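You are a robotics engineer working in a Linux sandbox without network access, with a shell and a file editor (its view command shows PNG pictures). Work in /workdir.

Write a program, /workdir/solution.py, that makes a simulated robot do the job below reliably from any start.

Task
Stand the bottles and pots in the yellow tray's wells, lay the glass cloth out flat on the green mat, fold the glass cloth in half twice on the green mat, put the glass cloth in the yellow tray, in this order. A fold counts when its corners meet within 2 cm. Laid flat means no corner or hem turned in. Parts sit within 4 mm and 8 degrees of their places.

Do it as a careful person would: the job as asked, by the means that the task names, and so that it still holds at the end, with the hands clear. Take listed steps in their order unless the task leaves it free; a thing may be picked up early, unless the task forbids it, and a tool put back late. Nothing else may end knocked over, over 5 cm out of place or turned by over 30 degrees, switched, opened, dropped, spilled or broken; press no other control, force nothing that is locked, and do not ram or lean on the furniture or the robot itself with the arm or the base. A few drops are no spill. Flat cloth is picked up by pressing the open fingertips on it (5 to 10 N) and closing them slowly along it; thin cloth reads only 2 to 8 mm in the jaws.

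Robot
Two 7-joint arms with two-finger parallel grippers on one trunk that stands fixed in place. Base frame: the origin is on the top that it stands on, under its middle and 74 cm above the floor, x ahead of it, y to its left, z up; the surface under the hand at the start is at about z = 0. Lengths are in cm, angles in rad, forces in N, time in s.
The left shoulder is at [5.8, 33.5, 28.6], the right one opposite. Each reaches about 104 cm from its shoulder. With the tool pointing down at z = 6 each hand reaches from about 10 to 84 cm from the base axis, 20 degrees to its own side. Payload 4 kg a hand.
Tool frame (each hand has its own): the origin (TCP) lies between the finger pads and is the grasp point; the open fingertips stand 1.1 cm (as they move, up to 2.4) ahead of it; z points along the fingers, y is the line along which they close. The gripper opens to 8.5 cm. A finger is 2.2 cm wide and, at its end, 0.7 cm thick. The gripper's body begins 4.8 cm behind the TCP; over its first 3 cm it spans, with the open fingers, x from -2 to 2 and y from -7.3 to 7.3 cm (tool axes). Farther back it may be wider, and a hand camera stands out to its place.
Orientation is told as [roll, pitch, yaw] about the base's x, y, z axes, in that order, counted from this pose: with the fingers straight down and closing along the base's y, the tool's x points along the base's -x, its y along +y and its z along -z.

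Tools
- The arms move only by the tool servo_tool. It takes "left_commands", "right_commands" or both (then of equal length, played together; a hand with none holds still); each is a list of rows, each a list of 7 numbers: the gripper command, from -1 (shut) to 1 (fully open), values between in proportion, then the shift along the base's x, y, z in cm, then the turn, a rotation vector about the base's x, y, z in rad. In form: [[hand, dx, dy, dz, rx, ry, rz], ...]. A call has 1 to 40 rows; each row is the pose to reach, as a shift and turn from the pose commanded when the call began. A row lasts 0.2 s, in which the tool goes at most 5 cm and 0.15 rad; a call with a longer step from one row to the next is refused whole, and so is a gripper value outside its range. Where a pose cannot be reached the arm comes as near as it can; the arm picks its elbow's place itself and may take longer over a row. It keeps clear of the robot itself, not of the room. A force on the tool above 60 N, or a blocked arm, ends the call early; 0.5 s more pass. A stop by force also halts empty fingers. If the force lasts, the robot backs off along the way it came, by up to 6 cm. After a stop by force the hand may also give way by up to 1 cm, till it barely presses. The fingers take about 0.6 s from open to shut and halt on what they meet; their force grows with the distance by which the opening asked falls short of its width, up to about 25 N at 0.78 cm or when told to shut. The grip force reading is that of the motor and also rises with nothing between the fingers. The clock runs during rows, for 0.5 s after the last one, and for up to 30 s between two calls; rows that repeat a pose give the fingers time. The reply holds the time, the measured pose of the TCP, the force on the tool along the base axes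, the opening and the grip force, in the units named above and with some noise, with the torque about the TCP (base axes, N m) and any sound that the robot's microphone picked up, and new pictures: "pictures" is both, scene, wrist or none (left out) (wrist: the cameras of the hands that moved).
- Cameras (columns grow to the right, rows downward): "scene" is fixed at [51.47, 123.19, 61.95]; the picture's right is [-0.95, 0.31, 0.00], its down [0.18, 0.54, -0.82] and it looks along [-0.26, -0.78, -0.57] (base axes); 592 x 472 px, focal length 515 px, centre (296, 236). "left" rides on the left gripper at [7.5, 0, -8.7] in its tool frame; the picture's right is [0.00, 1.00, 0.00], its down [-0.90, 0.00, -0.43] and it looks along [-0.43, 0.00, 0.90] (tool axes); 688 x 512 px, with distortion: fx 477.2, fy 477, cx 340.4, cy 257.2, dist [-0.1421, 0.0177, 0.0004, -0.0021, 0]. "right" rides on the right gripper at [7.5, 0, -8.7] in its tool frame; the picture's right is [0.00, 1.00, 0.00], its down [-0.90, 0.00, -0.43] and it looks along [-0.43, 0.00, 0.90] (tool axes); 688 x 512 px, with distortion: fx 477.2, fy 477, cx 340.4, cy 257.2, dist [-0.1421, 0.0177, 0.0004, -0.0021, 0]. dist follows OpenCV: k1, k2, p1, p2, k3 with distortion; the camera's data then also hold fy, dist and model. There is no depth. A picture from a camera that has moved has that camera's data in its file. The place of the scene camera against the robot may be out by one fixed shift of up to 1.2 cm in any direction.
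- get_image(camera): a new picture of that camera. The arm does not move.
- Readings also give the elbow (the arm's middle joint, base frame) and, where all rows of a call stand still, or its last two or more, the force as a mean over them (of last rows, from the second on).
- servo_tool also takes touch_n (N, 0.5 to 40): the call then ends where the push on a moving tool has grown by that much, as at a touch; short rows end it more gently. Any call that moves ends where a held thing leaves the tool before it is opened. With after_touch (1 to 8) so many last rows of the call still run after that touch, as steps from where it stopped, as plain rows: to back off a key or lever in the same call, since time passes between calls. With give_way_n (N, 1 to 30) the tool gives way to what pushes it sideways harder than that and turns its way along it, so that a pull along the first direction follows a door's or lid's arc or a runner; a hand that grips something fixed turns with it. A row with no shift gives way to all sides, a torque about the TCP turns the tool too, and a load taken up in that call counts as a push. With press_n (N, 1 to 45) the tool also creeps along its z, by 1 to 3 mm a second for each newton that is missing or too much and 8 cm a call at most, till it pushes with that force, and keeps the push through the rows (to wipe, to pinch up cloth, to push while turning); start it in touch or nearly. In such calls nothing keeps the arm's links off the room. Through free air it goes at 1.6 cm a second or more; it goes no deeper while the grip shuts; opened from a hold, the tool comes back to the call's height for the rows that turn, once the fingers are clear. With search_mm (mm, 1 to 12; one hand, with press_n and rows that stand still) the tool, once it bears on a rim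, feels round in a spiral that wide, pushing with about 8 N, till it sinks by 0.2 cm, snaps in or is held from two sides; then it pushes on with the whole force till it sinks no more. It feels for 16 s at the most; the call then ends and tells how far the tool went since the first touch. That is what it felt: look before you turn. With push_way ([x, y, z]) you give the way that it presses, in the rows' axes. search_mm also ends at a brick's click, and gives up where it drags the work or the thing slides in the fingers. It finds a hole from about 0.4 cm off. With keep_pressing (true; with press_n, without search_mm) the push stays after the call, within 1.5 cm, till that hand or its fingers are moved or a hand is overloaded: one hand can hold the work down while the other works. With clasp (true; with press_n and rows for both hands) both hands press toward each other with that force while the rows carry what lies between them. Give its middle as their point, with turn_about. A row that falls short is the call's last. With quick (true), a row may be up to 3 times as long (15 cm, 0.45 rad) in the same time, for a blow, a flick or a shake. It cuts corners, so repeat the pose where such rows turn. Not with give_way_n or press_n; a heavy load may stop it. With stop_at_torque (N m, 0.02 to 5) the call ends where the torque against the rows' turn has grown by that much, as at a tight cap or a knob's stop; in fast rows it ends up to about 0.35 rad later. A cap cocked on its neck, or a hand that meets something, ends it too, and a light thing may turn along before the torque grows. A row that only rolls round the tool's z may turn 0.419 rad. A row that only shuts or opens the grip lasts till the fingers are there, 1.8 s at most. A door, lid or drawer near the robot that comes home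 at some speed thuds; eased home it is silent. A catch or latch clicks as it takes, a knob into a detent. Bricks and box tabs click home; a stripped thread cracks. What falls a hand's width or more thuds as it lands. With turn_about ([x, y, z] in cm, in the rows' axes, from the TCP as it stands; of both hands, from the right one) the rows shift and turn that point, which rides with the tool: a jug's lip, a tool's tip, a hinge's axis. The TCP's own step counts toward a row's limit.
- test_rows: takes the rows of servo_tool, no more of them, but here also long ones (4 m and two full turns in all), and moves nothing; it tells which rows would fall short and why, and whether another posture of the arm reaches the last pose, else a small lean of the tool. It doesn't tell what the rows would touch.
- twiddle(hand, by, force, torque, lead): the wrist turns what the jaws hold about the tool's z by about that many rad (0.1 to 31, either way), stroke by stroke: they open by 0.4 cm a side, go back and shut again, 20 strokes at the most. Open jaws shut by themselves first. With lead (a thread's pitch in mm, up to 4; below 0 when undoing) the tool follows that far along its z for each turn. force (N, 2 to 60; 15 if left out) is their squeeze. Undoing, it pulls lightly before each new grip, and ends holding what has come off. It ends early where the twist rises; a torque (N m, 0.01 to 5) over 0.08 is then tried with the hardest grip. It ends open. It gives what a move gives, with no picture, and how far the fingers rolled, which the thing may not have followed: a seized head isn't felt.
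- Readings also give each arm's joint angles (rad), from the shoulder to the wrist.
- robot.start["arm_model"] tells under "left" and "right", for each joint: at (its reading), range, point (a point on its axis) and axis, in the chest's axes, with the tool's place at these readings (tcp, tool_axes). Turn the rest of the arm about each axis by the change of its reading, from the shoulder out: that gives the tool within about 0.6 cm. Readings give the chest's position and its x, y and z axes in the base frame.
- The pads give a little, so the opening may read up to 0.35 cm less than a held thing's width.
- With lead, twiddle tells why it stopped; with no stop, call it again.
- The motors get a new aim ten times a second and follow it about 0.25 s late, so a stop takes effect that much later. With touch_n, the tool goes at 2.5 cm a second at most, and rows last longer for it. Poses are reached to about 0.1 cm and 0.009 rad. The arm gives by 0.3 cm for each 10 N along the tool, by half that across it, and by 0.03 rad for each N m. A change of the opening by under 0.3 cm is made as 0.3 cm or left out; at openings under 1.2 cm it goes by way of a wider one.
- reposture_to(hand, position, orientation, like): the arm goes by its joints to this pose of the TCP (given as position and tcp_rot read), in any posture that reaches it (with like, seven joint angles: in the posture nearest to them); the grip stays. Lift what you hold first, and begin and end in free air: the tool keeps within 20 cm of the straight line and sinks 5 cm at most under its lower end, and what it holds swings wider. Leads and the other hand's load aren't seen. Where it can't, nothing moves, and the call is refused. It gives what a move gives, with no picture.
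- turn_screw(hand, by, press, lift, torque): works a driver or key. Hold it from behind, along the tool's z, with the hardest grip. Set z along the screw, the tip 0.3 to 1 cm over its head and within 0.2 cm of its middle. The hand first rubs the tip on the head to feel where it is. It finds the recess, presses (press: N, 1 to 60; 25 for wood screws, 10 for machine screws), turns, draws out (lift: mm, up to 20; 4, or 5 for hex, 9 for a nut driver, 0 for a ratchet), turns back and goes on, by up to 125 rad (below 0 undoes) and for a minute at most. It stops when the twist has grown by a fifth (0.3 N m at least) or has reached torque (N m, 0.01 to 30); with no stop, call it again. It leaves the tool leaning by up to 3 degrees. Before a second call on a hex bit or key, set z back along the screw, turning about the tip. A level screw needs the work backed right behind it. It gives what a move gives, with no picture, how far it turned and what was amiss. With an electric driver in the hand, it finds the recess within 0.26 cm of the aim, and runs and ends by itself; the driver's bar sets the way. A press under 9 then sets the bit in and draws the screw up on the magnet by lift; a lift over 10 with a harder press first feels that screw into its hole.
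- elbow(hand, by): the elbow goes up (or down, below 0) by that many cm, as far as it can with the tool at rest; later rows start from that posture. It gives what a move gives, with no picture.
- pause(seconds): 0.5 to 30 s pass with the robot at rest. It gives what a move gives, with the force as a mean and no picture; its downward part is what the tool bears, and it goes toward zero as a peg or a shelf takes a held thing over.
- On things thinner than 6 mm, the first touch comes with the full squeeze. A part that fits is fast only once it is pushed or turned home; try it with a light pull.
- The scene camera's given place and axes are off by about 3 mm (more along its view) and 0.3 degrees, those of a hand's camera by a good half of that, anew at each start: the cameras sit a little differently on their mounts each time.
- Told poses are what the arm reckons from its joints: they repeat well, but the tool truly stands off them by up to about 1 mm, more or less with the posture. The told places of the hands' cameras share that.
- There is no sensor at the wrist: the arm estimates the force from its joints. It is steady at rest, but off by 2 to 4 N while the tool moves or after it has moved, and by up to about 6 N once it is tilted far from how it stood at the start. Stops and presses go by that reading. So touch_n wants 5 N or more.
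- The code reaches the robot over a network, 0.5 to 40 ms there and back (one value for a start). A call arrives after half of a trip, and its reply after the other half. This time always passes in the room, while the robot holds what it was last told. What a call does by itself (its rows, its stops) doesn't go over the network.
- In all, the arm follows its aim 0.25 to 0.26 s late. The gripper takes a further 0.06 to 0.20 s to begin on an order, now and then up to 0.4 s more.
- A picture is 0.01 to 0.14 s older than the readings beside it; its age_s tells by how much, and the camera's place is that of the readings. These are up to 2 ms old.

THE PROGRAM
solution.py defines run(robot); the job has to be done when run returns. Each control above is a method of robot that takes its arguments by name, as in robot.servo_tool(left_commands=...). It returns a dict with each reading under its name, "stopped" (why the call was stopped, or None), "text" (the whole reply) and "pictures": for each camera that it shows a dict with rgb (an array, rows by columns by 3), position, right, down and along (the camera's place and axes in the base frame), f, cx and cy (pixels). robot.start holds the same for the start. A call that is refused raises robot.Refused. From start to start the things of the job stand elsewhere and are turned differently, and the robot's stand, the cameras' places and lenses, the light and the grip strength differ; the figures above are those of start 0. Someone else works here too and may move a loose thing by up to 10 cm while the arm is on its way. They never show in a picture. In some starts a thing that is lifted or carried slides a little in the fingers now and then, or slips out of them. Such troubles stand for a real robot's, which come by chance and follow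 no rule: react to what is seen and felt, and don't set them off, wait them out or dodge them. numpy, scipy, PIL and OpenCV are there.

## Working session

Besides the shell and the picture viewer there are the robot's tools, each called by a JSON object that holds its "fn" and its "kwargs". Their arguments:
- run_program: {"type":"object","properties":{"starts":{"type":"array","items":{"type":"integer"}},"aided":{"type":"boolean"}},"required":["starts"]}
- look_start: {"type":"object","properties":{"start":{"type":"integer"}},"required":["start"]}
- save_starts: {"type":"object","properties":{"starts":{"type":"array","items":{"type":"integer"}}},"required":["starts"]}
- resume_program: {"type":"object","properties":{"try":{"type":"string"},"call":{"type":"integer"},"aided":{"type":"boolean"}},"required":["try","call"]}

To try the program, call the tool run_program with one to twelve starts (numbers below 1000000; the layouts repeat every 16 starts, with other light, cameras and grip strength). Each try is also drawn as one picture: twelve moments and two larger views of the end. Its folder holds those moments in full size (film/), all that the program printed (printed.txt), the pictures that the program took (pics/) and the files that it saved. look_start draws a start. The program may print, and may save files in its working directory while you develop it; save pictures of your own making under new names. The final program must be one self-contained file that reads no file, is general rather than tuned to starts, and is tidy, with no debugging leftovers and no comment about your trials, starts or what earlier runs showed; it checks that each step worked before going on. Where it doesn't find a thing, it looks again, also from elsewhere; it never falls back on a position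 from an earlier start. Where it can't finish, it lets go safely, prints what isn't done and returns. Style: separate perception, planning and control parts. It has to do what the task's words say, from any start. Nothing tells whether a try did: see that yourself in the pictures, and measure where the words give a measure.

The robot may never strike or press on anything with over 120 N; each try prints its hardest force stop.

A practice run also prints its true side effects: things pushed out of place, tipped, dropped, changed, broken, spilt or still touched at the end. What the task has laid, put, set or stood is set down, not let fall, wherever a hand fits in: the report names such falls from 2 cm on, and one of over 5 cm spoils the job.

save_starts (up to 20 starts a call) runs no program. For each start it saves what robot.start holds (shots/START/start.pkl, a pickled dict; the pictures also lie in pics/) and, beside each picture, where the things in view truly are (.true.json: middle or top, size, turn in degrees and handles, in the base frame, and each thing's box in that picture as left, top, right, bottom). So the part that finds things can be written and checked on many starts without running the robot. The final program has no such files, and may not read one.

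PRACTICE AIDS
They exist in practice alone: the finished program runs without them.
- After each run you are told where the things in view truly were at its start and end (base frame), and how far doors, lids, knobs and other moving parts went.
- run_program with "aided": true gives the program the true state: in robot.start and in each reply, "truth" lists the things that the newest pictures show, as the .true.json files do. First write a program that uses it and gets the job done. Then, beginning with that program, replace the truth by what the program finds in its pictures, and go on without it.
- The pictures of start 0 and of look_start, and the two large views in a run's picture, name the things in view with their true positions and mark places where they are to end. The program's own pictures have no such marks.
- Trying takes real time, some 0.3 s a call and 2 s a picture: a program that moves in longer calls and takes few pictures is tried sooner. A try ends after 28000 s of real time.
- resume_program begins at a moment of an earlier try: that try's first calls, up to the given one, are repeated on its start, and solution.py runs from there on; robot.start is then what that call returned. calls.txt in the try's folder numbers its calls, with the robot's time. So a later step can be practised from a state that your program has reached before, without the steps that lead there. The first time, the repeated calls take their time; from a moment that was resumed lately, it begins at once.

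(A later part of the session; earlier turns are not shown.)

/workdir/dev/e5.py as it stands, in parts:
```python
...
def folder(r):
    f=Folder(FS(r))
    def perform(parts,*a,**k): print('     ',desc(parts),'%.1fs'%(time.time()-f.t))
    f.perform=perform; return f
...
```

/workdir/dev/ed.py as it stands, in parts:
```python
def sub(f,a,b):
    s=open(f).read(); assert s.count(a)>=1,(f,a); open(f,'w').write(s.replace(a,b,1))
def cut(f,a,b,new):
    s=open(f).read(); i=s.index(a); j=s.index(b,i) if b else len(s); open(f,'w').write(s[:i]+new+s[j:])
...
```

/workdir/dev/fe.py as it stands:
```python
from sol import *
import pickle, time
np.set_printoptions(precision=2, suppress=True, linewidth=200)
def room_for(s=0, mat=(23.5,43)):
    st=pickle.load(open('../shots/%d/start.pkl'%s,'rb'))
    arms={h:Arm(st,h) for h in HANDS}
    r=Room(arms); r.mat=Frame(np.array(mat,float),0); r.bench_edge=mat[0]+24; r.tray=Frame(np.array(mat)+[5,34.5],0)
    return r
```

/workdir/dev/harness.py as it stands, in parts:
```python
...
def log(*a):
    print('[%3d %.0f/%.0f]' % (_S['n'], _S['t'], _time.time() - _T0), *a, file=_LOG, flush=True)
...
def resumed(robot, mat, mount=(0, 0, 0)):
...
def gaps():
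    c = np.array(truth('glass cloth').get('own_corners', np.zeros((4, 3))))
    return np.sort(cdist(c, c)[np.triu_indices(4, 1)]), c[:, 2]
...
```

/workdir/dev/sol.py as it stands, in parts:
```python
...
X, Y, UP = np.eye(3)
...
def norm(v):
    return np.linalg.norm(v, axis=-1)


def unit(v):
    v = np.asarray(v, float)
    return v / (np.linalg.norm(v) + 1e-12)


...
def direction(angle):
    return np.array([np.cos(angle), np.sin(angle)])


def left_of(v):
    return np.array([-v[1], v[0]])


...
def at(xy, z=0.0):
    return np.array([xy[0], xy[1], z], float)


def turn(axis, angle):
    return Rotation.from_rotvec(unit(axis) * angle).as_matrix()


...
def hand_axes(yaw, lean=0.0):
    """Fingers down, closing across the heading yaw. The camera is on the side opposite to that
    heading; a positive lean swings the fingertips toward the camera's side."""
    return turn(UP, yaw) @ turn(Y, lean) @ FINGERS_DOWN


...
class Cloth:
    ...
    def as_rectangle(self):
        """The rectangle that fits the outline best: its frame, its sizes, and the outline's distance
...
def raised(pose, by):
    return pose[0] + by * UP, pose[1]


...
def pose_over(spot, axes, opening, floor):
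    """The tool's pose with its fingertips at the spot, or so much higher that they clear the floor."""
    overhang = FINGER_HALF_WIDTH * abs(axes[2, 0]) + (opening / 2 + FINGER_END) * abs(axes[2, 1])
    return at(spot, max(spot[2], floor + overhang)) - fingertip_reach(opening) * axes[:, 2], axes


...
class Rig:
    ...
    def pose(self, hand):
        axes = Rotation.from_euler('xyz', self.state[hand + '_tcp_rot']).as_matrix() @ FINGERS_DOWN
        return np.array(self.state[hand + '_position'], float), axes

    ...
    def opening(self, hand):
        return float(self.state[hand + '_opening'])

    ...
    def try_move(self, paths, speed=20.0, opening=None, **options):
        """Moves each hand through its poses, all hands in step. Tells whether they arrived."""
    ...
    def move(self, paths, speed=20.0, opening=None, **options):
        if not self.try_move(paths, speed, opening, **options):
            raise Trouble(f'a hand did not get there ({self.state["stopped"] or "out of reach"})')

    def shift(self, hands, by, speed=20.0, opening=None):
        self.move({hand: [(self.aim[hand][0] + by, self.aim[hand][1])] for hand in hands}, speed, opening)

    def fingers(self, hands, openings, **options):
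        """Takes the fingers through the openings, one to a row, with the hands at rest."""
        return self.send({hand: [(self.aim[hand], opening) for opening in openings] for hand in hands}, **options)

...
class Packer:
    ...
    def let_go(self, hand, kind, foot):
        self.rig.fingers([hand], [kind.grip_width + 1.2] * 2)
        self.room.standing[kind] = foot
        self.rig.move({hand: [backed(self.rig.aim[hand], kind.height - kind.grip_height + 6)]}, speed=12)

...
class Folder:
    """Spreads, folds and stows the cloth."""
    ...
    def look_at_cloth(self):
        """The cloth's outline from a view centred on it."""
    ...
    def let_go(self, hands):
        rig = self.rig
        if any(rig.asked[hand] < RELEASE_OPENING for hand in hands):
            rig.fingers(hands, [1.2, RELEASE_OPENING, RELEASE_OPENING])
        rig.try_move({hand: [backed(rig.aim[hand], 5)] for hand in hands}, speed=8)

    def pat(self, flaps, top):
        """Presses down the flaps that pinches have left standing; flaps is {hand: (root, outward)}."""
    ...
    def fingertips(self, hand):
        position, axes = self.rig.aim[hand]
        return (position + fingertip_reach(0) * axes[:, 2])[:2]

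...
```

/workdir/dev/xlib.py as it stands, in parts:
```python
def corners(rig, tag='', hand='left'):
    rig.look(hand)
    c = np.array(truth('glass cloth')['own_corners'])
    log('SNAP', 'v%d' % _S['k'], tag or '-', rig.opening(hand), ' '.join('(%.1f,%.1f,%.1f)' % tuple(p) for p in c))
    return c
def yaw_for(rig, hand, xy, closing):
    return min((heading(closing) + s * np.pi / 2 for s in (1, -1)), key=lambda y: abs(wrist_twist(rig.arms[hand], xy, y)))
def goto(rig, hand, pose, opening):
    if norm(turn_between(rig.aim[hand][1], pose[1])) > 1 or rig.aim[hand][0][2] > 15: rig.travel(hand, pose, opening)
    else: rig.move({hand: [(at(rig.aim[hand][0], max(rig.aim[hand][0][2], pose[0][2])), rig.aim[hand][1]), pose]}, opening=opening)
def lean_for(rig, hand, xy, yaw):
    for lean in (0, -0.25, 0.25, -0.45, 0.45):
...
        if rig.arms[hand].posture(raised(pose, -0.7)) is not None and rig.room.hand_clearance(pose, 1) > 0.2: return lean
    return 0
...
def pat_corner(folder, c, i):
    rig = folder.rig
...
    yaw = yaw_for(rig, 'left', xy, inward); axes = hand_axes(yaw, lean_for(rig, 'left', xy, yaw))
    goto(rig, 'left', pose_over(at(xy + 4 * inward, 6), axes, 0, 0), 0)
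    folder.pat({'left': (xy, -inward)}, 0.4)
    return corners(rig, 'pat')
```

```bash
cd /workdir; cat src/70_job_containers.py; cat dev/harness.py dev/xlib.py dev/t_all1.py dev/x2.py dev/build.sh dev/ed.py dev/pv.py dev/snaps.py dev/fl.py dev/lg.py
```

```text
# ======================================================================================
# The job: looking round
# ======================================================================================

class Scout:
    """Finds the things on the bench with the left hand's camera, and keeps the room up to date."""

    def __init__(self, rig):
        self.rig, self.room = rig, rig.room
        self.packed = set()

    def overview(self, xy, height=52.0, slant=0.4, opening=OPEN):
        """A picture of the bench round xy."""
        arm = self.rig.arms['left']
        poses = [camera_over(np.asarray(xy, float), height - lower, np.pi + aside, slant + steeper)
                 for lower in (0, 6, 12) for steeper in (0, -0.15, 0.15, -0.3) for aside in (0, 0.5, -0.5)]
        for pose in poses:
            joints = arm.posture(pose)
            if joints is not None and self.room.clearance(arm.balls(joints, OPEN)) > 4:
                self.rig.travel('left', pose, opening)
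                return self.rig.look('left')
        raise Trouble(f'no view of {np.round(xy)}')

    def park(self, hand):
        base = self.rig.arms[hand].base
        pose = at(base + ([34, 22] if hand == 'left' else [32, -12]), 30), hand_axes(np.pi)
        if norm(self.rig.aim[hand][0] - pose[0]) > 1:
            self.rig.travel(hand, pose)

    def find_the_mat(self):
        base = self.rig.arms['left'].base
        for offset in ((20, 5), (20, 25), (20, -15), (30, 5)):
            view = self.overview(base + offset, 58, 0.3)
            self.room.mat = find_mat(view)
            if self.room.mat is not None:
                self.room.bench_edge = find_bench_edge(view, self.room.mat)
                self.room.board_votes += board_votes(view, self.room.mat)
                return
        raise Trouble('the green mat is not to be seen')

    def search_spots(self, first):
        """Places to look at: the one nearest to the likely place, then all along the bench."""
        spots = [(-5, 32), (-10, -34), (-2, 0), (-13, 38), (-14, -26), (5, 42), (3, -45), (-20, -42), (-20, 28)]
        return sorted(self.room.mat.to_base(spots), key=lambda spot: norm(spot - first))

    def survey(self, xy, opening=OPEN):
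        """Takes over what an overview shows; gives the names of the things found."""
        view, room, found = self.overview(xy, opening=opening), self.room, set()
        room.board_votes += board_votes(view, room.mat)
        room.cloth = find_cloth(view, room.cloth_ground, xy) or room.cloth
        tray = find_tray(view)
        if tray is not None:
            room.tray = tray
            found.add('tray')
        for kind in CONTAINERS:
            xy = None if kind in self.packed else find_standing(view, kind, room.on_bench)
            if xy is not None:
                room.standing[kind] = at(xy, room.surface(xy))
                found.add(kind.name)
            elif kind in self.packed:
                room.standing[kind] = room.well_foot(kind)
        return found

    def find_the_tray(self, opening=OPEN):
        guess = self.room.tray.origin if self.room.tray else self.room.mat.to_base((-5, 32))
        if not any('tray' in self.survey(spot, opening) for spot in self.search_spots(guess)):
            raise Trouble('the yellow tray is not to be seen')

    def find_container(self, kind):
        guess = self.room.standing.pop(kind, at(self.room.mat.to_base((-10, -34))))[:2]
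        if not any(kind.name in self.survey(spot) for spot in self.search_spots(guess)):
            raise Trouble(f'the {kind.name} is not to be seen')

    def bare_spots(self, near, opening=OPEN):
        spots = find_bare_spots(self.overview(near, opening=opening), near, self.room.on_bench)
        return [at(spot, self.room.surface(spot)) for spot in spots]

    def calibrate(self):
        """Finds the left camera's shift on its mount from two opposite views of the wells."""
        self.find_the_tray()
        tray, views = self.room.tray, []
        middle = tray.to_base((CONTAINERS[0].well_at[0], 0))
        for yaw in (tray.yaw + np.pi, tray.yaw):
            self.rig.travel('left', (at(middle, 15.0), hand_axes(yaw)))
            views.append(self.rig.look('left'))
        result = mount_error_from(views, tray)
        if result is None:
            raise Trouble('the wells did not show clearly')
        self.rig.mount_error['left'] = self.rig.mount_error['left'] + result[0]
        self.room.tray = result[1]


# ======================================================================================
# The job: bottles and pots
# ======================================================================================

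class Packer:
    """Stands the containers in their wells."""

    def __init__(self, scout):
        self.scout, self.rig, self.room = scout, scout.rig, scout.room

    def holds(self, hand, kind):
        return abs(self.rig.opening(hand) - kind.grip_width + 0.15) < 0.5

    def check_hold(self, hand, kind):
        if not self.holds(hand, kind):
            raise Trouble(f'the {kind.name} is not in the hand')

    def take(self, hand, kind, hold, opening):
        rig, foot = self.rig, self.room.standing[kind]
        rig.travel(hand, backed(holding_pose(kind, foot, hold), 11.0), opening)
        for back in (kind.height - kind.grip_height + 2.6 + kind.radius * abs(np.sin(hold.lean)), 0.0):
            xy = find_cap(rig.look(hand), kind, foot[:2], foot[2])
            if xy is None:
                raise Trouble(f'the {kind.name} is no longer where it stood')
            foot = self.room.standing[kind] = at(xy, foot[2])
            pose = backed(holding_pose(kind, foot, hold), back)
            rig.move({hand: [backed(pose, (pose[0] - rig.aim[hand][0]) @ pose[1][:, 2])]})
            rig.move({hand: [pose]}, speed=10, **({} if back else {'touch_n': 10}))
        rig.fingers([hand], [kind.grip_width + 0.6, kind.grip_width - 1.2, kind.grip_width - 1.2])
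        self.check_hold(hand, kind)

    def carry(self, hand, kind, take, end, put):
        way = plan_carry(self.room, hand, kind, self.room.standing[kind], take, end, put)
        if way is None:
            self.rig.travel(hand, holding_pose(kind, end, put), None)
        else:
            self.rig.move({hand: way[:1]}, speed=10)
            self.rig.move({hand: way[1:]}, speed=15)
        self.check_hold(hand, kind)

    def let_go(self, hand, kind, foot):
        self.rig.fingers([hand], [kind.grip_width + 1.2] * 2)
        self.room.standing[kind] = foot
        self.rig.move({hand: [backed(self.rig.aim[hand], kind.height - kind.grip_height + 6)]}, speed=12)

    def set_down(self, hand, kind, foot, put):
        self.rig.try_move({hand: [raised(holding_pose(kind, foot, put), -0.1)]}, speed=4, touch_n=5)
        self.let_go(hand, kind, foot)

    def lookout(self, kind, put):
        """Where to hold a container so that the camera sees its well beside it."""
        return at(self.room.well_foot(kind)[:2] + direction(put.yaw) * (kind.radius + 1.0), TRAY_TOP + 2.5)

    def insert(self, kind, put):
        """Looks at the well and lowers the held container into it. Tells whether it went in."""
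        rig = self.rig
        xy = find_well(rig.look('left'), kind, self.room.well_foot(kind)[:2])
        if xy is None:
            return False
        well, depth = at(xy, TRAY_FLOOR), TRAY_TOP - TRAY_FLOOR
        seated = holding_pose(kind, well, put)
        rig.move({'left': [(at(seated[0], rig.aim['left'][0][2]), seated[1]), raised(seated, depth + 1.5)]}, speed=10)
        rig.try_move({'left': [raised(seated, -0.1)]}, speed=2.5, touch_n=6)
        if rig.pose('left')[0][2] > seated[0][2] + 0.6 * depth:
            rig.fingers(['left'], [rig.asked['left']] * 3, press_n=8, search_mm=4, push_way=[0, 0, -1])
        self.check_hold('left', kind)
        if rig.pose('left')[0][2] > seated[0][2] + 0.6 * depth:
            return False
        self.let_go('left', kind, well)
        cap = find_cap(rig.look('left'), kind, xy, TRAY_FLOOR)
        if cap is None or norm(cap - xy) > 0.35:
            raise Trouble(f'the {kind.name} does not sit in its well')
        return True

    def put_aside(self, kind, lean):
        """Stands the container in the left hand on a bare spot."""
        for spot in self.scout.bare_spots(self.room.mat.to_base((10, 8)), None)[:12]:
            put = plan_put(self.room, 'left', kind, spot, lean)
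            if put is not None:
                self.rig.travel('left', raised(holding_pose(kind, spot, put[1]), 3), None)
                return self.set_down('left', kind, spot, put[1])
        raise Trouble(f'no place to put the {kind.name} down')

    def bring_out(self, kind):
        """Moves a container out of a tight place, with whichever hand gets at it."""
        foot = self.room.standing[kind]
        spots = self.scout.bare_spots(self.room.mat.to_base((5, -18 if foot[1] < self.room.mat.origin[1] else 12)))
        spots = [spot for spot in spots if 24 < norm(spot[:2] - self.rig.arms['left'].base) < 60]
        for hand in HANDS[::-1]:
            for spot in [spot for spot in spots if norm(spot[:2] - self.rig.arms[hand].base) < 68][:2]:
                plan = plan_holds(self.room, hand, kind, foot, spot)
                if plan is not None:
                    take, put, opening = plan
                    if hand == 'right':
                        self.scout.park('left')
                    self.take(hand, kind, take, opening)
                    self.carry(hand, kind, take, spot + 2 * UP, put)
                    self.set_down(hand, kind, spot, put)
                    return self.scout.park('right')
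        raise Trouble(f'no room to take the {kind.name}')

    def pack(self, kind):
        room = self.room
        self.scout.find_container(kind)
        plan = plan_holds(room, 'left', kind, room.standing[kind], room.well_foot(kind))
        if plan is None:
            self.bring_out(kind)
            raise Trouble(f'the {kind.name} had to be brought out of a tight place first')
        take, put, opening = plan
        self.take('left', kind, take, opening)
        self.carry('left', kind, take, self.lookout(kind, put), put)
        del room.standing[kind]
        if not self.insert(kind, put):
            self.put_aside(kind, put.lean)
            self.scout.find_the_tray()
            raise Trouble(f'the {kind.name} did not find its well')
        self.scout.packed.add(kind)



# ---------------------------------------------------------------- development harness
import time as _time, traceback as _tb, pickle as _pk
np.set_printoptions(precision=2, suppress=True, linewidth=200)
_LOG = open('log.txt', 'a'); _T0 = _time.time(); _S = {'t': 0, 'n': 0, 'truth': {}, 'k': 0}
def log(*a):
    print('[%3d %.0f/%.0f]' % (_S['n'], _S['t'], _time.time() - _T0), *a, file=_LOG, flush=True)
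_ARM = {'left': {'at': [-0.42132, 0.4482, 0.39008, 1.32279, -0.16773, 1.40237, -2.33717], 'range': [[-3.05433, 3.05433], [-2.19911, 2.19911], [-3.05433, 3.05433], [0.03491, 2.53073], [-3.05433, 3.05433], [-2.04204, 2.04204], [-3.05433, 3.05433]], 'point': [[6.0, 33.0, -12.83], [5.78, 33.49, 0.0], [13.84, 37.8, 18.96], [22.6, 41.08, 37.82], [37.29, 55.44, 34.23], [44.55, 62.95, 32.46], [44.56, 62.94, 15.71]], 'axis': [[0.0, 0.0, -1.0], [-0.409, 0.9125, 0.0], [0.3954, 0.1772, 0.9012], [-0.6909, 0.7039, 0.1648], [0.6837, 0.7103, -0.1672], [-0.7204, 0.6935, 0.0002], [0.0001, 0.0004, -1.0]], 'slides': [False, False, False, False, False, False, False], 'tcp': [44.56, 62.95, 1.51], 'tool_axes': [[-1.0, 0.0001, -0.0001], [0.0001, 1.0, 0.0004], [0.0001, 0.0004, -1.0]]}, 'right': {'at': [0.8861, 0.40108, 0.05637, 1.23325, -0.02129, 1.50639, 2.30872], 'range': [[-3.05433, 3.05433], [-2.19911, 2.19911], [-3.05433, 3.05433], [0.03491, 2.53073], [-3.05433, 3.05433], [-2.04204, 2.04204], [-3.05433, 3.05433]], 'point': [[6.0, -33.0, -12.83], [6.42, -33.34, 0.0], [12.11, -27.38, 19.37], [16.83, -20.59, 38.73], [30.35, -4.77, 37.4], [37.45, 3.06, 36.73], [37.47, 3.08, 19.99]], 'axis': [[0.0, 0.0, 1.0], [-0.7746, 0.6325, 0.0], [-0.2469, -0.3024, -0.9206], [-0.7405, 0.6717, -0.022], [-0.6715, -0.7383, 0.063], [-0.7398, 0.6728, -0.0008], [-0.0016, -0.0005, 1.0]], 'slides': [False, False, False, False, False, False, False], 'tcp': [37.49, 3.09, 5.78], 'tool_axes': [[-1.0, 0.0002, -0.0016], [0.0002, 1.0, 0.0005], [0.0016, 0.0005, -1.0]]}}
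class Spy:
    def __init__(self, robot):
        self.r = robot; self.start = robot.start; self.Refused = robot.Refused
        self.note(robot.start)
        self.resumed = robot.start.get('time', 0) > 1
        if 'arm_model' not in self.start: self.start = dict(self.start, arm_model=_ARM)
    def note(self, r):
        _S['t'] = r.get('time', _S['t'])
        if isinstance(r.get('truth'), list):
            for t in r['truth']:
                _S['truth'][t['name'] + ('_top' if 'top' in t else '')] = t
    def __getattr__(self, name):
        def call(**kw):
            try:
                r = getattr(self.r, name)(**kw)
            except self.r.Refused as e:
                log('REFUSED', name, e); raise
            if name != 'test_rows': _S['n'] += 1
            self.note(r)
            extra = [l for l in r['text'].split('\n') if any(w in l for w in ('reach', 'sound', 'heard', 'left the', 'search', 'felt', 'slid', 'slip'))]
            if r.get('stopped') or extra:
                log('  .', name, str(r.get('stopped'))[:95], ' | '.join(extra)[:200], r.get('left_position'), r.get('right_position'))
            return r
        return call
def truth(name):
    return _S['truth'].get(name, {})
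def _short(v):
    if isinstance(v, Container): return v.name
    if isinstance(v, Frame): return 'F(%s %.3f)' % (v.origin, v.yaw)
    if isinstance(v, View): return 'view'
    if callable(v): return 'f'
    if isinstance(v, Cloth): return 'cloth'
    if isinstance(v, np.ndarray): return str(v) if v.size < 9 else 'arr'
    if isinstance(v, (float, np.floating)): return '%.2f' % v
    if isinstance(v, (tuple, list, set)): return '(' + ', '.join(_short(x) for x in list(v)[:6]) + ')'
    if isinstance(v, dict): return '{' + ', '.join('%s: %s' % (_short(k), _short(x)) for k, x in v.items()) + '}'
    return str(v)[:100]
def trace(owner, name, skip=0, after=None):
    f = owner[name] if isinstance(owner, dict) else getattr(owner, name)
    def g(*a, **k):
        try:
            r = f(*a, **k)
        except Trouble as e:
            log(name, 'TROUBLE', e); raise
        log(name, _short(a[skip:]), '->', _short(r), after(a, r) if after else '')
        return r
    if isinstance(owner, dict): owner[name] = g
    else: setattr(owner, name, g)
_look = Rig.look
def _spy_look(self, hand):
    v = _look(self, hand)
    _S['k'] += 1; v.k = _S['k']
    ok, clear = cv2.imencode('.png', v.clear)
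    ok, rgb = cv2.imencode('.png', v.rgb)
    _pk.dump(dict(rgb=rgb, clear=clear, axes=v.axes, eye=v.eye, focal=v.focal, centre=v.centre, dist=v.dist, mat_colour=self.mat_colour[hand], n=_S['n'], hand=hand,
                  truth=dict(_S['truth']), poses={h: self.pose(h) for h in HANDS}, openings={h: self.opening(h) for h in HANDS}, mat=self.room.mat and (self.room.mat.origin, self.room.mat.yaw), edge=self.room.bench_edge), open('v%03d.pkl' % v.k, 'wb'))
    return v
Rig.look = _spy_look
G = globals()
for n in ('find_mat', 'find_tray', 'mount_error_from'): trace(G, n, 1)
trace(G, 'plan_holds', 1)
for n in ('take', 'insert', 'put_aside', 'bring_out'):
    trace(Packer, n, 1, lambda a, r: (a[0].rig.opening('left'), a[0].rig.pose('left')[0], [(truth(k.name).get('centre'), truth(k.name).get('tilt')) for k in a if isinstance(k, Container)]))
def cloth_truth():
    t = truth('glass cloth'); return (t.get('lies_open'), t.get('own_corners'))
trace(Folder, 'look_at_cloth', 1, lambda a, r: ('v%d' % _S['k'], int(r.area), len(r.corners), _short(tuple(r.as_rectangle())[:2] + tuple(r.as_rectangle())[3:]), cloth_truth()))
trace(Folder, 'pinch', 1, lambda a, r: ([a[0].rig.opening(h) for h in a[1]], [a[0].rig.pose(h)[0] for h in a[1]], [a[0].rig.state[h + '_force'][2] for h in a[1]]))
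trace(Folder, 'look_closely', 1, lambda a, r: ('v%d' % _S['k'], r and r.xy - a[2].xy))
_plan_spreading = plan_spreading
def plan_spreading(room, pickup):
    t = _time.time(); r = _plan_spreading(room, pickup)
    log('PICKUP', pickup.name.replace(' ', '_'), bool(r), [e.xy for e in pickup.edges], '%.1fs' % (_time.time() - t))
    return r
def snap(rig, hand, tag):
    rig.look(hand)
    log('SNAP', 'v%d' % _S['k'], tag, rig.opening(hand), rig.pose(hand)[0], cloth_truth())
_perform = Folder.perform
def _spy_perform(self, parts, *a, **k):
    log('PERFORM', {h: (_short(p.edge.xy), _short(p.hold), _short(p.poses[-1][0]), _short(p.poses[-1][1][:2, 2])) for h, p in parts.items()})
    return _perform(self, parts, *a, **k)
Folder.perform = _spy_perform
def do_containers(scout, kinds=CONTAINERS):
    packer = Packer(scout)
    for kind in kinds:
        for k in range(4):
            try:
                packer.pack(kind); break
            except Trouble as e:
                log('TROUBLE', e)
                scout.rig.fingers(['left'], [8.5]); scout.rig.rise('left')
def begin(robot, containers=True):
    spy = Spy(robot); scout = Scout(Rig(spy))
    if spy.resumed:
        scout.packed = set(CONTAINERS)
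        for h in HANDS: scout.rig.rise(h)
        if scout.rig.pose('right')[0][1] > -20: scout.park('right')
        scout.find_the_mat(); scout.find_the_tray()
    else:
        scout.park('right'); scout.find_the_mat(); scout.calibrate()
        if containers: do_containers(scout)
    log('BEGUN')
    return scout
def resumed(robot, mat, mount=(0, 0, 0)):
    spy = Spy(robot); scout = Scout(Rig(spy)); room = scout.room
    room.mat = Frame(np.array(mat, float), 0); room.bench_edge = mat[0] + 24; room.tray = Frame(np.array(mat) + [5, 34.5], 0)
    room.board_votes[[i for i, p in enumerate(BOARD_PLACES) if abs(p.origin[0] + 26.1) < .3 and p.origin[1] == 2 and p.yaw == 0][0]] = 1
    scout.packed = set(CONTAINERS)
    for k in CONTAINERS: room.standing[k] = room.well_foot(k)
    scout.rig.mount_error['left'] = np.array(mount, float)
    log('BEGUN')
    return scout

def gaps():
    c = np.array(truth('glass cloth').get('own_corners', np.zeros((4, 3))))
    return np.sort(cdist(c, c)[np.triu_indices(4, 1)]), c[:, 2]
_let_go = Folder.let_go
def _spy_let_go(self, hands):
    if SNAPS:
        for h in hands: snap(self.rig, h, 'held-' + h[0])
    _let_go(self, hands)
    if SNAPS:
        for h in hands: snap(self.rig, h, 'risen-' + h[0])
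Folder.let_go = _spy_let_go
SNAPS = False

trace(Folder, 'review', 5, lambda a, r: (a[1], 'v%d' % _S['k'], a[0].rig.opening(a[1]), a[0].rig.pose(a[1])[0], cloth_truth()[1]))
_pat = Folder.pat
def _spy_pat(self, flaps, top):
    _pat(self, flaps, top)
    if SNAPS:
        for h in flaps: snap(self.rig, h, 'patted-' + h[0])
Folder.pat = _spy_pat
def corners(rig, tag='', hand='left'):
    rig.look(hand)
    c = np.array(truth('glass cloth')['own_corners'])
    log('SNAP', 'v%d' % _S['k'], tag or '-', rig.opening(hand), ' '.join('(%.1f,%.1f,%.1f)' % tuple(p) for p in c))
    return c
def yaw_for(rig, hand, xy, closing):
    return min((heading(closing) + s * np.pi / 2 for s in (1, -1)), key=lambda y: abs(wrist_twist(rig.arms[hand], xy, y)))
def goto(rig, hand, pose, opening):
    if norm(turn_between(rig.aim[hand][1], pose[1])) > 1 or rig.aim[hand][0][2] > 15: rig.travel(hand, pose, opening)
    else: rig.move({hand: [(at(rig.aim[hand][0], max(rig.aim[hand][0][2], pose[0][2])), rig.aim[hand][1]), pose]}, opening=opening)
def lean_for(rig, hand, xy, yaw):
    for lean in (0, -0.25, 0.25, -0.45, 0.45):
        pose = pose_over(at(xy), hand_axes(yaw, lean), 0, 0.3)
        if rig.arms[hand].posture(raised(pose, -0.7)) is not None and rig.room.hand_clearance(pose, 1) > 0.2: return lean
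    return 0
def tips_of(rig, hand):
    p, ax = rig.aim[hand]; return p + fingertip_reach(0) * ax[:, 2]
def pat_corner(folder, c, i):
    rig = folder.rig
    inward = unit(c[(i + 2) % 4, :2] - c[i, :2]); xy = c[i, :2] + 0.2 * inward
    yaw = yaw_for(rig, 'left', xy, inward); axes = hand_axes(yaw, lean_for(rig, 'left', xy, yaw))
    goto(rig, 'left', pose_over(at(xy + 4 * inward, 6), axes, 0, 0), 0)
    folder.pat({'left': (xy, -inward)}, 0.4)
    return corners(rig, 'pat')
def folds(folder, cloth):
    global SNAPS
    SNAPS = True
    scout, room = folder.scout, folder.room
    log('NOTE flat', *gaps())
    folder.fold_forward(cloth); cloth = folder.look_at_cloth(); log('NOTE fold1', *gaps(), cloth.as_rectangle().size)
    folder.fold_across(cloth); cloth = folder.look_at_cloth(); log('NOTE fold2', *gaps(), cloth.as_rectangle().size)
    scout.find_the_tray()
    folder.stow(cloth); folder.expected = room.tray.origin; folder.look_at_cloth(); log('NOTE stowed', *gaps())
def run(robot):
    try:
        if robot.start.get('time', 0) > 1:
            scout = resumed(robot, (23.5, 38), (0.1, 0.13, -0.45)); folder = Folder(scout); folder.expected = np.array([29., 35])
            for h in HANDS: scout.rig.rise(h)
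            return folds(folder, folder.look_at_cloth())
        scout = begin(robot); folder = Folder(scout); room = scout.room
        best = 0; stale = 0
        for k in range(8):
            try:
                cloth = folder.look_at_cloth()
                if folder.is_flat(cloth) and norm(cloth.centre - flat_place(room).origin - [15.6, 0]) < 4:
                    log('FLAT'); break
                stale = 0 if cloth.area > best + 20 else stale + 1
                best = max(best, cloth.area)
                pickups = hem_pickups(cloth)[:4] + far_pickups(cloth)[:3] + tip_pickups(cloth)
                if stale > 2: best = stale = 0; pickups = tip_pickups(cloth)
                elif stale > 1: pickups = pickups[1:] + pickups[:1]
                folder.spread(cloth, pickups)
            except Trouble as e:
                log('TROUBLE', e)
        else:
            folder.look_at_cloth(); return
        folds(folder, cloth)
    except Exception:
        log(_tb.format_exc())
def run(robot):
    global SNAPS
    try:
        scout = resumed(robot, (23.5, 38), (0.1, 0.13, -0.45)); folder = Folder(scout); rig = scout.rig
        c = corners(rig, 'start')
        c = pat_corner(folder, c, 1); c = pat_corner(folder, c, 0)
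        SNAPS = True
        folder.expected = np.array([29., 35]); cloth = folder.look_at_cloth()
        folder.fold_forward(cloth); cloth = folder.look_at_cloth(); log('NOTE', *gaps())
    except Exception:
        log(_tb.format_exc())
#!/bin/bash
cd /workdir
if [ -z "$1" ]; then cat src/*.py > solution.py; else cat src/*.py dev/harness.py dev/xlib.py dev/$1.py > solution.py; fi
cat src/*.py > dev/sol.py
python3 -m py_compile solution.py && python3 dev/fake.py | grep -v '\[\]$' | grep -v "\['STEP', 'yaw'\]" | cut -c1-200; date
def sub(f,a,b):
    s=open(f).read(); assert s.count(a)>=1,(f,a); open(f,'w').write(s.replace(a,b,1))
def cut(f,a,b,new):
    s=open(f).read(); i=s.index(a); j=s.index(b,i) if b else len(s); open(f,'w').write(s[:i]+new+s[j:])
HD,GE,PE,CP,PL,P,CT,JC,J,H,X=['/workdir/'+f for f in ('src/10_head.py','src/20_geometry.py','src/30_perception.py','src/35_cloth_perception.py','src/40_planning.py','src/50_cloth_planning.py','src/60_control.py','src/70_job_containers.py','src/80_job_cloth.py','dev/harness.py','dev/xlib.py')]
"""pv.py cols scale run k... : whole pictures with true corners"""
from util import *
from fe import *
import sys
ims=[]
for a in sys.argv[3:]:
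    if not a.isdigit(): run=a; continue
    k=int(a); v=loadview('../runs/%s/v%03d.pkl'%(run,k)); im=v.rgb.copy()
    C=v.d['truth'].get('glass cloth',{}).get('own_corners',[])
    for i,q in enumerate(C):
        p=tuple(int(a) for a in v.project(np.array(q))); cv2.drawMarker(im,p,(255,0,0),cv2.MARKER_CROSS,10,1); cv2.putText(im,str(i),p,0,0.5,(255,0,0),1)
    if v.eye[2]>40 and len(C):
        c=v.project(np.array(v.d['truth']['glass cloth'].get('centre',np.mean(C,0)))).astype(int); im=np.pad(im,((200,200),(200,200),(0,0)))[c[1]+200-128:c[1]+200+128,c[0]+200-172:c[0]+200+172]; im=cv2.resize(im,None,fx=2,fy=2)
    im=cv2.resize(im,None,fx=float(sys.argv[2]),fy=float(sys.argv[2]),interpolation=cv2.INTER_AREA); cv2.putText(im,'%s v%d'%(run.split('start')[-1],k),(3,13),0,0.45,(255,0,0),1); ims.append(im)
save(tile(ims,int(sys.argv[1])))
"""snaps.py cols scale run [a,b]: own-camera crops round the fingertips of every SNAP"""
from util import *
from fe import *
import sys,re
cols,scale=int(sys.argv[1]),float(sys.argv[2]); ims=[]
for pat in sys.argv[3:]:
  sel=slice(None)
  if ':' in pat: pat,sel=pat.split(':'); sel=slice(*[int(a) if a else None for a in sel.split(',')])
  for run in sorted(glob.glob('/workdir/runs/'+pat)):
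    for k,tag in re.findall(r"SNAP v(\d+) (\S+)",open(run+'/log.txt').read())[sel]:
        v=loadview(run+'/v%03d.pkl'%int(k)); h=v.d['hand']; p,ax=v.d['poses'][h]
        c=v.project(p+ax[:,2]*3.5).astype(int)
        im=np.pad(v.rgb,((200,200),(200,200),(0,0)))[c[1]+200-140:c[1]+200+120,c[0]+200-170:c[0]+200+170]
        im=cv2.resize(im,None,fx=scale,fy=scale,interpolation=cv2.INTER_AREA)
        cv2.putText(im,'%s v%s %s %.2f'%(run.split('start')[-1],k,tag,v.d['openings'][h]),(3,13),0,0.45,(255,0,0),1); ims.append(im)
save(tile(ims,cols))
"""fl.py run: compact fold log"""
import sys,re,glob
for run in sorted(glob.glob('/workdir/runs/'+sys.argv[1])):
  on='-a' in sys.argv; print(run.split('/')[-1])
  for l in open(run+'/log.txt'):
    on=on or 'NOTE flat' in l or ('BEGUN' in l and '[  0' in l)
    if not on or 'look_closely' in l or 'PICKUP' in l or 'find_tray' in l: continue
    l=re.sub(r'array\(|\)(?=[,\)])|^\[\s*|/\d+\]','',l.rstrip()); l=re.sub(r'\s+',' ',l); l=l.replace('], [',' | ').replace(', ',',').replace('[','').replace(']','')
    print(' ',l[:210])
"""lg.py pattern [all]: compact cloth log"""
import sys,glob,re
for run in sorted(glob.glob('/workdir/runs/'+sys.argv[1]),key=lambda r:(r.split('start')[0],int(r.split('start')[-1]))):
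    out=[];on=False
    for l in open(run+'/log.txt'):
        b=l.split('] ',1)[-1].strip()
        if 'BEGUN' in l: on=True; out.append('|begun %s|'%l[1:l.index(']')].strip()); continue
        if b.startswith('look_at_cloth') and '->' in b:
            m=re.search(r"'v(\d+)', (\d+), (\d+)",b); t=re.search(r"\((\d[\d.]*|None), \[\[",b); out.append('\n  v%s A%s c%s'%m.groups()+(' '+t.group(1) if t and '-t' in sys.argv else ''))
        elif b.startswith('PICKUP'): w=b.split(); out.append(w[1] if w[2]=='True' else '(%s)'%w[1][0])
        elif b.startswith('PERFORM'): out.append(''.join(h[0] for h in ('left','right') if "'"+h+"'" in b))
        elif b.startswith('pinch') and '->' in b: out.append(re.search(r'None \((\[[^\]]*\])',b).group(1).replace(' ',''))
        elif b.startswith('TROUBLE'): out.append('!'+b[8:60])
        elif b.startswith('. '):
            if on or 'force on the tool' not in b: out.append('STOP(%s)'%re.sub(r'servo_tool|stopped in row \d+|None|the ','',b[2:110]).strip()[:60])
        elif b.startswith('REFUSED'): out.append('REF')
        elif b.startswith(('FLAT','NOTE')) or not l.startswith('['): out.append(re.sub(r'\s+',' ',b)[:150])
    print(run.split('/')[-1],' '.join(out), l[:l.index(']')+1] if l.startswith('[') else '')
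```

```bash
cd /workdir; cat >> dev/xlib.py <<'EOF'
def tilted(yaw, tilt):
    tilt = np.asarray(tilt, float)
    return turn(at(-left_of(tilt)), norm(tilt)) @ hand_axes(yaw)
def ridge(rig, spots, closing, opening, force=7, floor=0.3, leans=None, rate=0.5):
    yaws = {h: yaw_for(rig, h, xy, closing) for h, xy in spots.items()}
    leans = leans or {h: lean_for(rig, h, xy, yaws[h]) for h, xy in spots.items()}
    down = {h: pose_over(at(xy), hand_axes(yaws[h], leans[h]), opening, floor) for h, xy in spots.items()}
    for h in sorted(spots): goto(rig, h, raised(down[h], 4), opening)
    rig.try_move({h: [raised(p, 0.5)] for h, p in down.items()}, speed=5, touch_n=8)
    rig.fingers(list(spots), [opening] * 3 + list(np.linspace(opening, 0, 1 + int(opening / rate))[1:]) + [0] * 3, press_n=force, push_way=[0, 0, -1])
    log('RIDGE', leans, [rig.opening(h) for h in spots], [rig.pose(h)[0] for h in spots])
    rig.shift(list(spots), 2 * UP, speed=5)
    return yaws, leans
def drape(rig, spots, yaws, leans, d, drop, tilts, top, shift=0.0):
    """hang from the ridge, then draw down along d"""
    hands = list(spots)
    def go(keys, speed):
        rig.move({h: [pose_over(at(spots[h] + (a + shift * (i > 0 or a != 0)) * d, z), tilted(yaws[h], (1 - s) * -leans[h] * direction(yaws[h]) + s * np.array(tilts[h])), 2.4, top) for i, (a, z, s) in enumerate(keys)] for h in hands}, speed)
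    go([(0, drop + 1.5, 0)], 8)
    for h in hands: corners(rig, 'hung-' + h[0], h)
    go([(-1, drop + 1.5, 0), (3, drop - 3, 0.3), (drop - 3, 3, 1), (drop, top, 1)], 8)
    for h in hands: corners(rig, 'laid-' + h[0], h)
EOF
cat > dev/x3.py <<'EOF'
def run(robot):
    try:
        scout = resumed(robot, (23.5, 38), (0.1, 0.13, -0.45)); folder = Folder(scout); rig = scout.rig
        c = corners(rig, 'start')
        c = pat_corner(folder, c, 1); c = pat_corner(folder, c, 0)
        folder.expected = np.array([29., 35]); cloth = folder.look_at_cloth()
        br, fr, fl, bl = cloth.as_rectangle().corners
        L, R = (bl + fl) / 2, (br + fr) / 2; u = unit(L - R); d = -left_of(u)
        spots = {'left': L - 2.2 * u, 'right': R + 2.2 * u}
        yaws, leans = ridge(rig, spots, d, 4.0)
        for h in spots: corners(rig, 'ridge-' + h[0], h)
        drape(rig, spots, yaws, leans, d, 13.6, {'left': -0.5 * d, 'right': -0.45 * d + 0.3 * u}, 0.8, -2)
        roots = {h: folder.fingertips(h) for h in spots}
        folder.let_go(list(spots))
        for h in spots: corners(rig, 'free-' + h[0], h)
        folder.pat({h: (roots[h], d) for h in spots}, 0.6)
        for h in spots: corners(rig, 'pat-' + h[0], h)
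        folder.expected = np.array([33., 35]); cloth = folder.look_at_cloth(); log('NOTE', *gaps())
        br, fr, fl, bl = cloth.as_rectangle().corners
        u = unit(bl + fl - br - fr); spots = {'left': (br + fr + fl + bl) / 4}
        yaws, leans = ridge(rig, spots, u, 6.0)
        corners(rig, 'ridge2')
        drape(rig, spots, yaws, leans, u, 12.6, {'left': -0.5 * u}, 1.0, -4)
        roots = {h: folder.fingertips(h) for h in spots}
        folder.let_go(list(spots)); corners(rig, 'free2')
        folder.pat({h: (roots[h], u) for h in spots}, 0.9); corners(rig, 'pat2')
        folder.expected = np.array([33., 38]); cloth = folder.look_at_cloth(); log('NOTE', *gaps())
    except Exception:
        log(_tb.format_exc())
EOF
dev/build.sh x3
```

```text
unused: ['begin', 'far_pickups', 'fold_across', 'fold_forward', 'hem_pickups', 'is_flat', 'spread', 'stow', 'tip_pickups', 'tips_of']
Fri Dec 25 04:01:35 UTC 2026
```

{"fn": "resume_program", "kwargs": {"try": "014_start5", "call": 159, "aided": true}}

```text
start 5: the program ran to its end; ended at 452 s after 87 calls; force stops 0; side effects: none; picture: runs/021_start5/film.png
truly, at the start (base frame, cm): resin bottle middle [16.9, 12.1, 4.1], turned 111.0 degrees; hardener bottle middle [8.8, 62.7, 3.3], turned -131.0 degrees; pigment pot middle [7.8, 10.8, 2.1], turned -74.0 degrees; gel coat pot middle [6.8, 78.8, 2.4], turned 139.0 degrees; glass cloth middle [30.2, 3.5, 1.7], its own corners [[26.4, 1.2, 2.8], [26.2, 9.3, 1.5], [26.7, 8.5, 1.8], [39.9, -8.0, 0.1]], 28% lying open; green mat top [23.5, 38.0, 0.3], turned -90.0 degrees; yellow tray top [32.1, 72.5, 0.4], turned -90.0 degrees; shackle pack middle [28.5, -20.0, 0.8], turned 5.0 degrees; yellow tray middle [28.5, 72.5, 1.2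], turned 90.0 degrees; brown mailer right inner wall middle [32.0, -31.6, 0.2], turned to 0.0 degrees (shut 90.0, open 0.0)
truly, at the end (base frame, cm): resin bottle middle [17.6, 65.0, 4.5], turned -115.0 degrees; hardener bottle middle [17.7, 69.9, 3.7], turned -116.0 degrees; pigment pot middle [17.7, 74.4, 2.5], turned 24.0 degrees; gel coat pot middle [17.7, 80.1, 2.8], turned 124.0 degrees; glass cloth middle [34.7, 38.9, 1.2], its own corners [[33.3, 37.2, 1.0], [26.0, 35.1, 1.6], [26.9, 32.5, 0.4], [27.7, 32.3, 0.8]], 26% lying open; green mat top [23.5, 38.0, 0.3], turned -90.0 degrees; yellow tray top [32.1, 72.6, 0.4], turned -91.0 degrees; brown mailer right front ear middle [40.4, -39.6, 0.2], turned to -0.0 degrees (shut 90.0, open 0.0); brown mailer front wall middle [40.5, -51.0, 0.2], turned to 0.0 degrees (shut 90.0, open 0.0); brown mailer middle [32.0, -51.0, 0.2], turned 90.0 degrees; brown mailer right outer wall middle [32.0, -38.5, 0.2], turned to -0.0 degrees (shut 90.0, open 0.0); brown mailer right wall top middle [32.0, -35.0, 0.2], turned to 0.0 degrees (shut 90.0, open 0.0); brown mailer right inner wall middle [32.0, -31.6, 0.2], turned to 0.0 degrees (shut 90.0, open 0.0); brown mailer right back ear middle [23.6, -39.6, 0.2], turned to 0.0 degrees (shut 90.0, open 0.0); brown mailer back wall middle [23.4, -51.0, 0.2], turned to -0.0 degrees (shut 90.0, open 0.0); brown mailer left front ear middle [40.4, -62.4, 0.2], turned to -0.0 degrees (shut 90.0, open 0.0)
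truly, parts that move: brown mailer right inner wall turns from 90 (shut) to 0 (open) degrees: 0 at the start, 0 to 0 on the way, 0 at the end; brown mailer right wall top turns from 90 (shut) to 0 (open) degrees: 0 at the start, 0 to 0 on the way, 0 at the end; brown mailer right front ear turns from 90 (shut) to 0 (open) degrees: -0 at the start, -0 to -0 on the way, -0 at the end; brown mailer right outer wall turns from 90 (shut) to 0 (open) degrees: -0 at the start, -0 to -0 on the way, -0 at the end; brown mailer right back ear turns from 90 (shut) to 0 (open) degrees: 0 at the start, 0 to 0 on the way, 0 at the end; brown mailer front wall turns from 90 (shut) to 0 (open) degrees: 0 at the start, 0 to 0 on the way, 0 at the end; brown mailer right lid wing turns from 90 (shut) to 0 (open) degrees: 0 at the start, 0 to 0 on the way, 0 at the end; brown mailer back wall turns from 90 (shut) to 0 (open) degrees: -0 at the start, -0 to -0 on the way, -0 at the end
```

```bash
cd /workdir/dev; python3 fl.py 021_start5; python3 snaps.py 4 0.9 021_start5:3,
```

```text
021_start5
  0 313 BEGUN
  1 313 SNAP v1 start 8.51 (15.6,51.3,2.1) (45.2,48.6,2.2) (43.1,17.8,0.4) (12.7,22.4,0.4)
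  11 327 SNAP v2 pat 0.0 (15.6,51.3,2.1) (45.9,49.1,1.3) (43.1,17.8,0.4) (12.7,22.4,0.4)
  22 341 SNAP v3 pat 0.0 (15.2,51.9,1.2) (45.9,49.1,1.3) (43.1,17.8,0.4) (12.7,22.4,0.4)
  27 349 look_at_cloth () -> cloth ('v4',992,2,'(F(29.02 35.37 -0.108,31.6 31.47,0.75,1.12)',(1.0,15.2,51.9,1.2 | 45.9,49.1,1.3 | 43.1,17.8,0.4 | 12.7,22.4,0.4)
  34 378 RIDGE {'left': 0,'right': 0} 0.19,0.26 30.47,48.77,2.85 | 27.58,21.99,2.83)
  36 379 SNAP v5 ridge-l 0.19 (17.0,52.2,1.1) (44.3,49.1,1.4) (41.2,17.8,0.4) (14.1,21.8,0.4)
  37 379 SNAP v6 ridge-r 0.26 (17.0,52.2,1.1) (44.3,49.1,1.4) (41.2,17.8,0.4) (14.1,21.8,0.4)
  39 382 SNAP v7 hung-l 0.19 (29.6,50.8,0.9) (32.6,50.4,1.2) (28.4,19.5,0.7) (27.2,20.5,1.3)
  40 382 SNAP v8 hung-r 0.26 (29.1,50.8,1.0) (32.1,50.5,1.2) (28.2,19.4,0.7) (27.7,20.5,1.4)
  42 386 SNAP v9 laid-l 0.19 (28.3,50.9,1.3) (31.7,50.6,0.4) (28.2,19.4,0.4) (25.3,20.0,0.4)
  43 386 SNAP v10 laid-r 0.26 (28.3,50.9,1.3) (31.7,50.6,0.4) (28.2,19.4,0.4) (25.3,20.0,0.4)
  46 390 SNAP v11 free-l 2.4 (28.3,50.9,1.3) (31.7,50.6,0.4) (28.1,19.4,0.4) (25.3,20.0,0.4)
  47 390 SNAP v12 free-r 2.43 (28.3,50.9,1.3) (31.7,50.6,0.4) (28.1,19.4,0.4) (25.3,20.0,0.4)
  54 398 SNAP v13 pat-l 0.0 (28.4,50.8,1.3) (31.7,50.6,0.4) (28.2,19.4,0.4) (25.3,20.0,0.4)
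  55 398 SNAP v14 pat-r 0.0 (28.4,50.8,1.3) (31.7,50.6,0.4) (28.2,19.4,0.4) (25.3,20.0,0.4)
  63 412 look_at_cloth () -> cloth ('v15',504,4,'(F(34.21 34.74 -0.109,15.89 31.81,0.47,0.69)',(0.51,28.4,50.8,1.3 | 31.7,50.6,0.4 | 28.2,19.4,0.4 | 25.3,20.0,0.4)
  63 412 NOTE  2.96 3.43 30.97 31.26 31.4 31.41 1.3 0.4 0.4 0.4
  67 424 RIDGE {'left': 0} 0.7 34.33,34.76,2.95)
  69 425 SNAP v16 ridge2 0.38 (27.3,47.1,1.1) (30.7,46.9,0.4) (28.6,22.3,0.4) (25.8,23.1,0.4)
  71 428 SNAP v17 hung-l 0.38 (32.6,42.3,4.6) (27.7,37.4,2.9) (29.8,33.5,0.4) (27.5,34.2,0.8)
  73 432 SNAP v18 laid-l 0.38 (33.2,37.1,0.9) (26.0,34.8,1.6) (27.0,32.6,0.4) (27.8,32.0,0.7)
  76 439 SNAP v19 free2 2.4 (33.2,37.1,1.0) (26.1,34.6,2.0) (27.0,32.6,0.4) (27.7,31.9,0.7)
  83 447 SNAP v20 pat2 0.0 (33.3,37.2,1.0) (26.0,35.1,1.6) (26.9,32.5,0.4) (27.7,32.3,0.8)
  87 452 look_at_cloth () -> cloth ('v21',258,2,'(F(35.01 38.64 -0.159,15.98 16.22,0.89,1.28)',(0.26,33.3,37.2,1.0 | 26.0,35.1,1.6 | 26.9,32.5,0.4 | 27.7,32.3,0.8)
  87 452 NOTE 0.92 3. 3.37 7.44 7.62 7.96 1. 1.6 0.4 0.8
```

View /tmp/m.png

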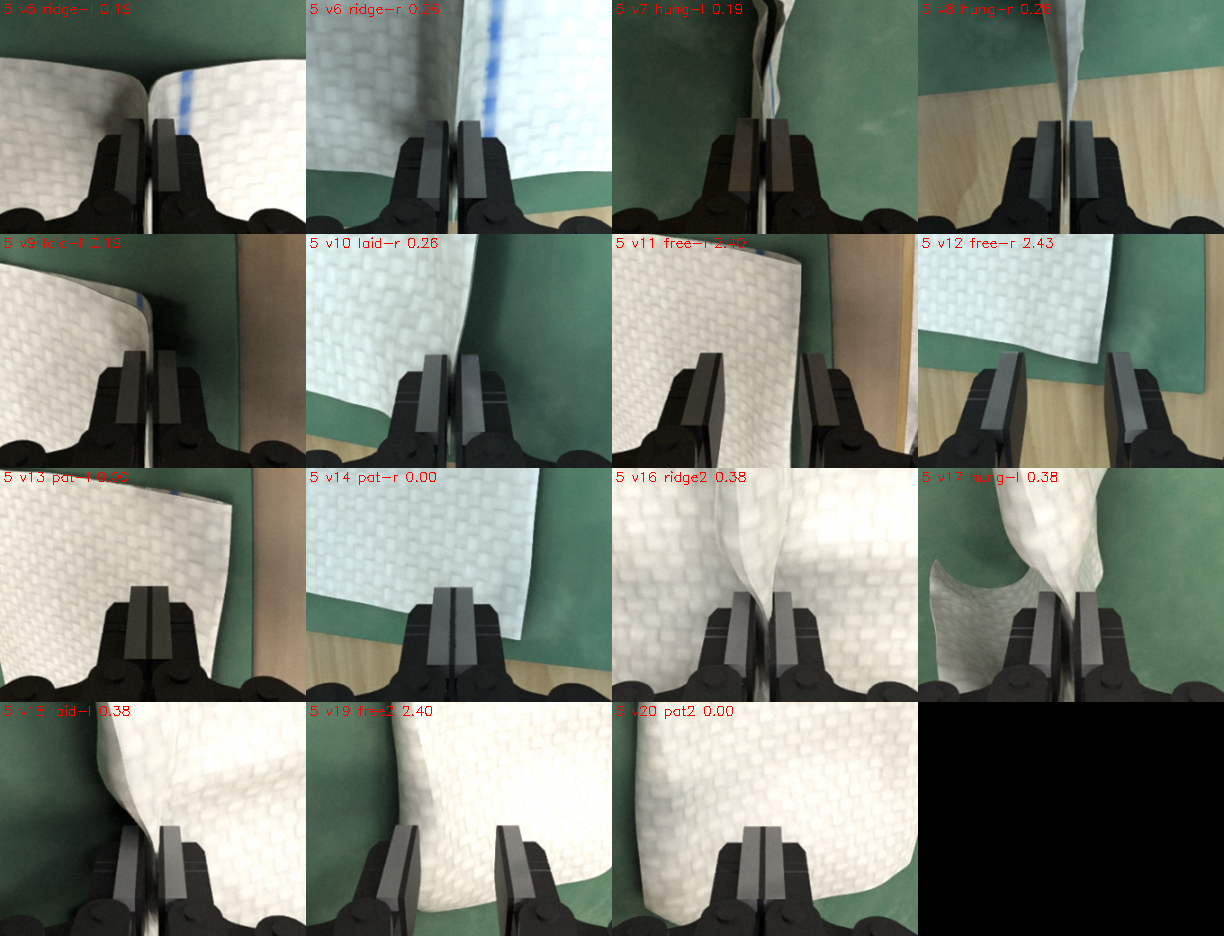

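```bash
cd /workdir/dev; python3 - <<'EOF'
from ed import *
cut(X,"def drape(",None,'''def scene(rig, tag):
    cv2.imwrite('scene_%s.png' % tag, rig.robot.get_image(camera='scene')['pictures']['scene']['rgb'][..., ::-1])
def drape(rig, spots, yaws, leans, d, drop, tilts, top, shift=0.0, tag='a', drag=9):
    """hang from the ridge, then draw down along d"""
    hands = list(spots)
    def go(keys, speed):
        rig.move({h: [pose_over(at(spots[h] + a * d, z), tilted(yaws[h], (1 - s) * -leans[h] * direction(yaws[h]) + s * np.array(tilts[h])), 2.4, top) for i, (a, z, s) in enumerate(keys)] for h in hands}, speed)
    go([(0, drop - 2, 0), (0, drop + 3, 0), (shift - drag, drop + 3, 0)], 8)
    corners(rig, 'hung'); scene(rig, tag + '1')
    go([(shift - drag + 1, drop + 1.5, 0), (shift, drop - 1.5, 0.1), (shift + 4, drop - 4.5, 0.3)], 8)
    corners(rig, 'half'); scene(rig, tag + '2')
    go([(shift + drop - 3, 3, 1), (shift + drop, top, 1)], 8)
    corners(rig, 'laid')
''')
f='/workdir/dev/x3.py'
sub(f,"        for h in spots: corners(rig, 'ridge-' + h[0], h)\n","")
sub(f,"        for h in spots: corners(rig, 'free-' + h[0], h)\n        folder.pat({h: (roots[h], d) for h in spots}, 0.6)\n        for h in spots: corners(rig, 'pat-' + h[0], h)\n","")
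sub(f,"spots = {'left': (br + fr + fl + bl) / 4}","spots = {'left': 0.31 * (br + bl) + 0.19 * (fr + fl)}")
sub(f,"spots, u, 6.0","spots, u, 8.0")
sub(f,"12.6, {'left': -0.5 * u}, 1.0, -4)","11.8, {'left': -0.5 * u}, 1.0, -1, 'b')")
sub(f,"        folder.pat({h: (roots[h], u) for h in spots}, 0.9); corners(rig, 'pat2')\n","")
EOF
./build.sh x3
```

```text
unused: ['begin', 'far_pickups', 'fold_across', 'fold_forward', 'hem_pickups', 'is_flat', 'spread', 'stow', 'tip_pickups', 'tips_of']
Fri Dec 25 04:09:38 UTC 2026
```

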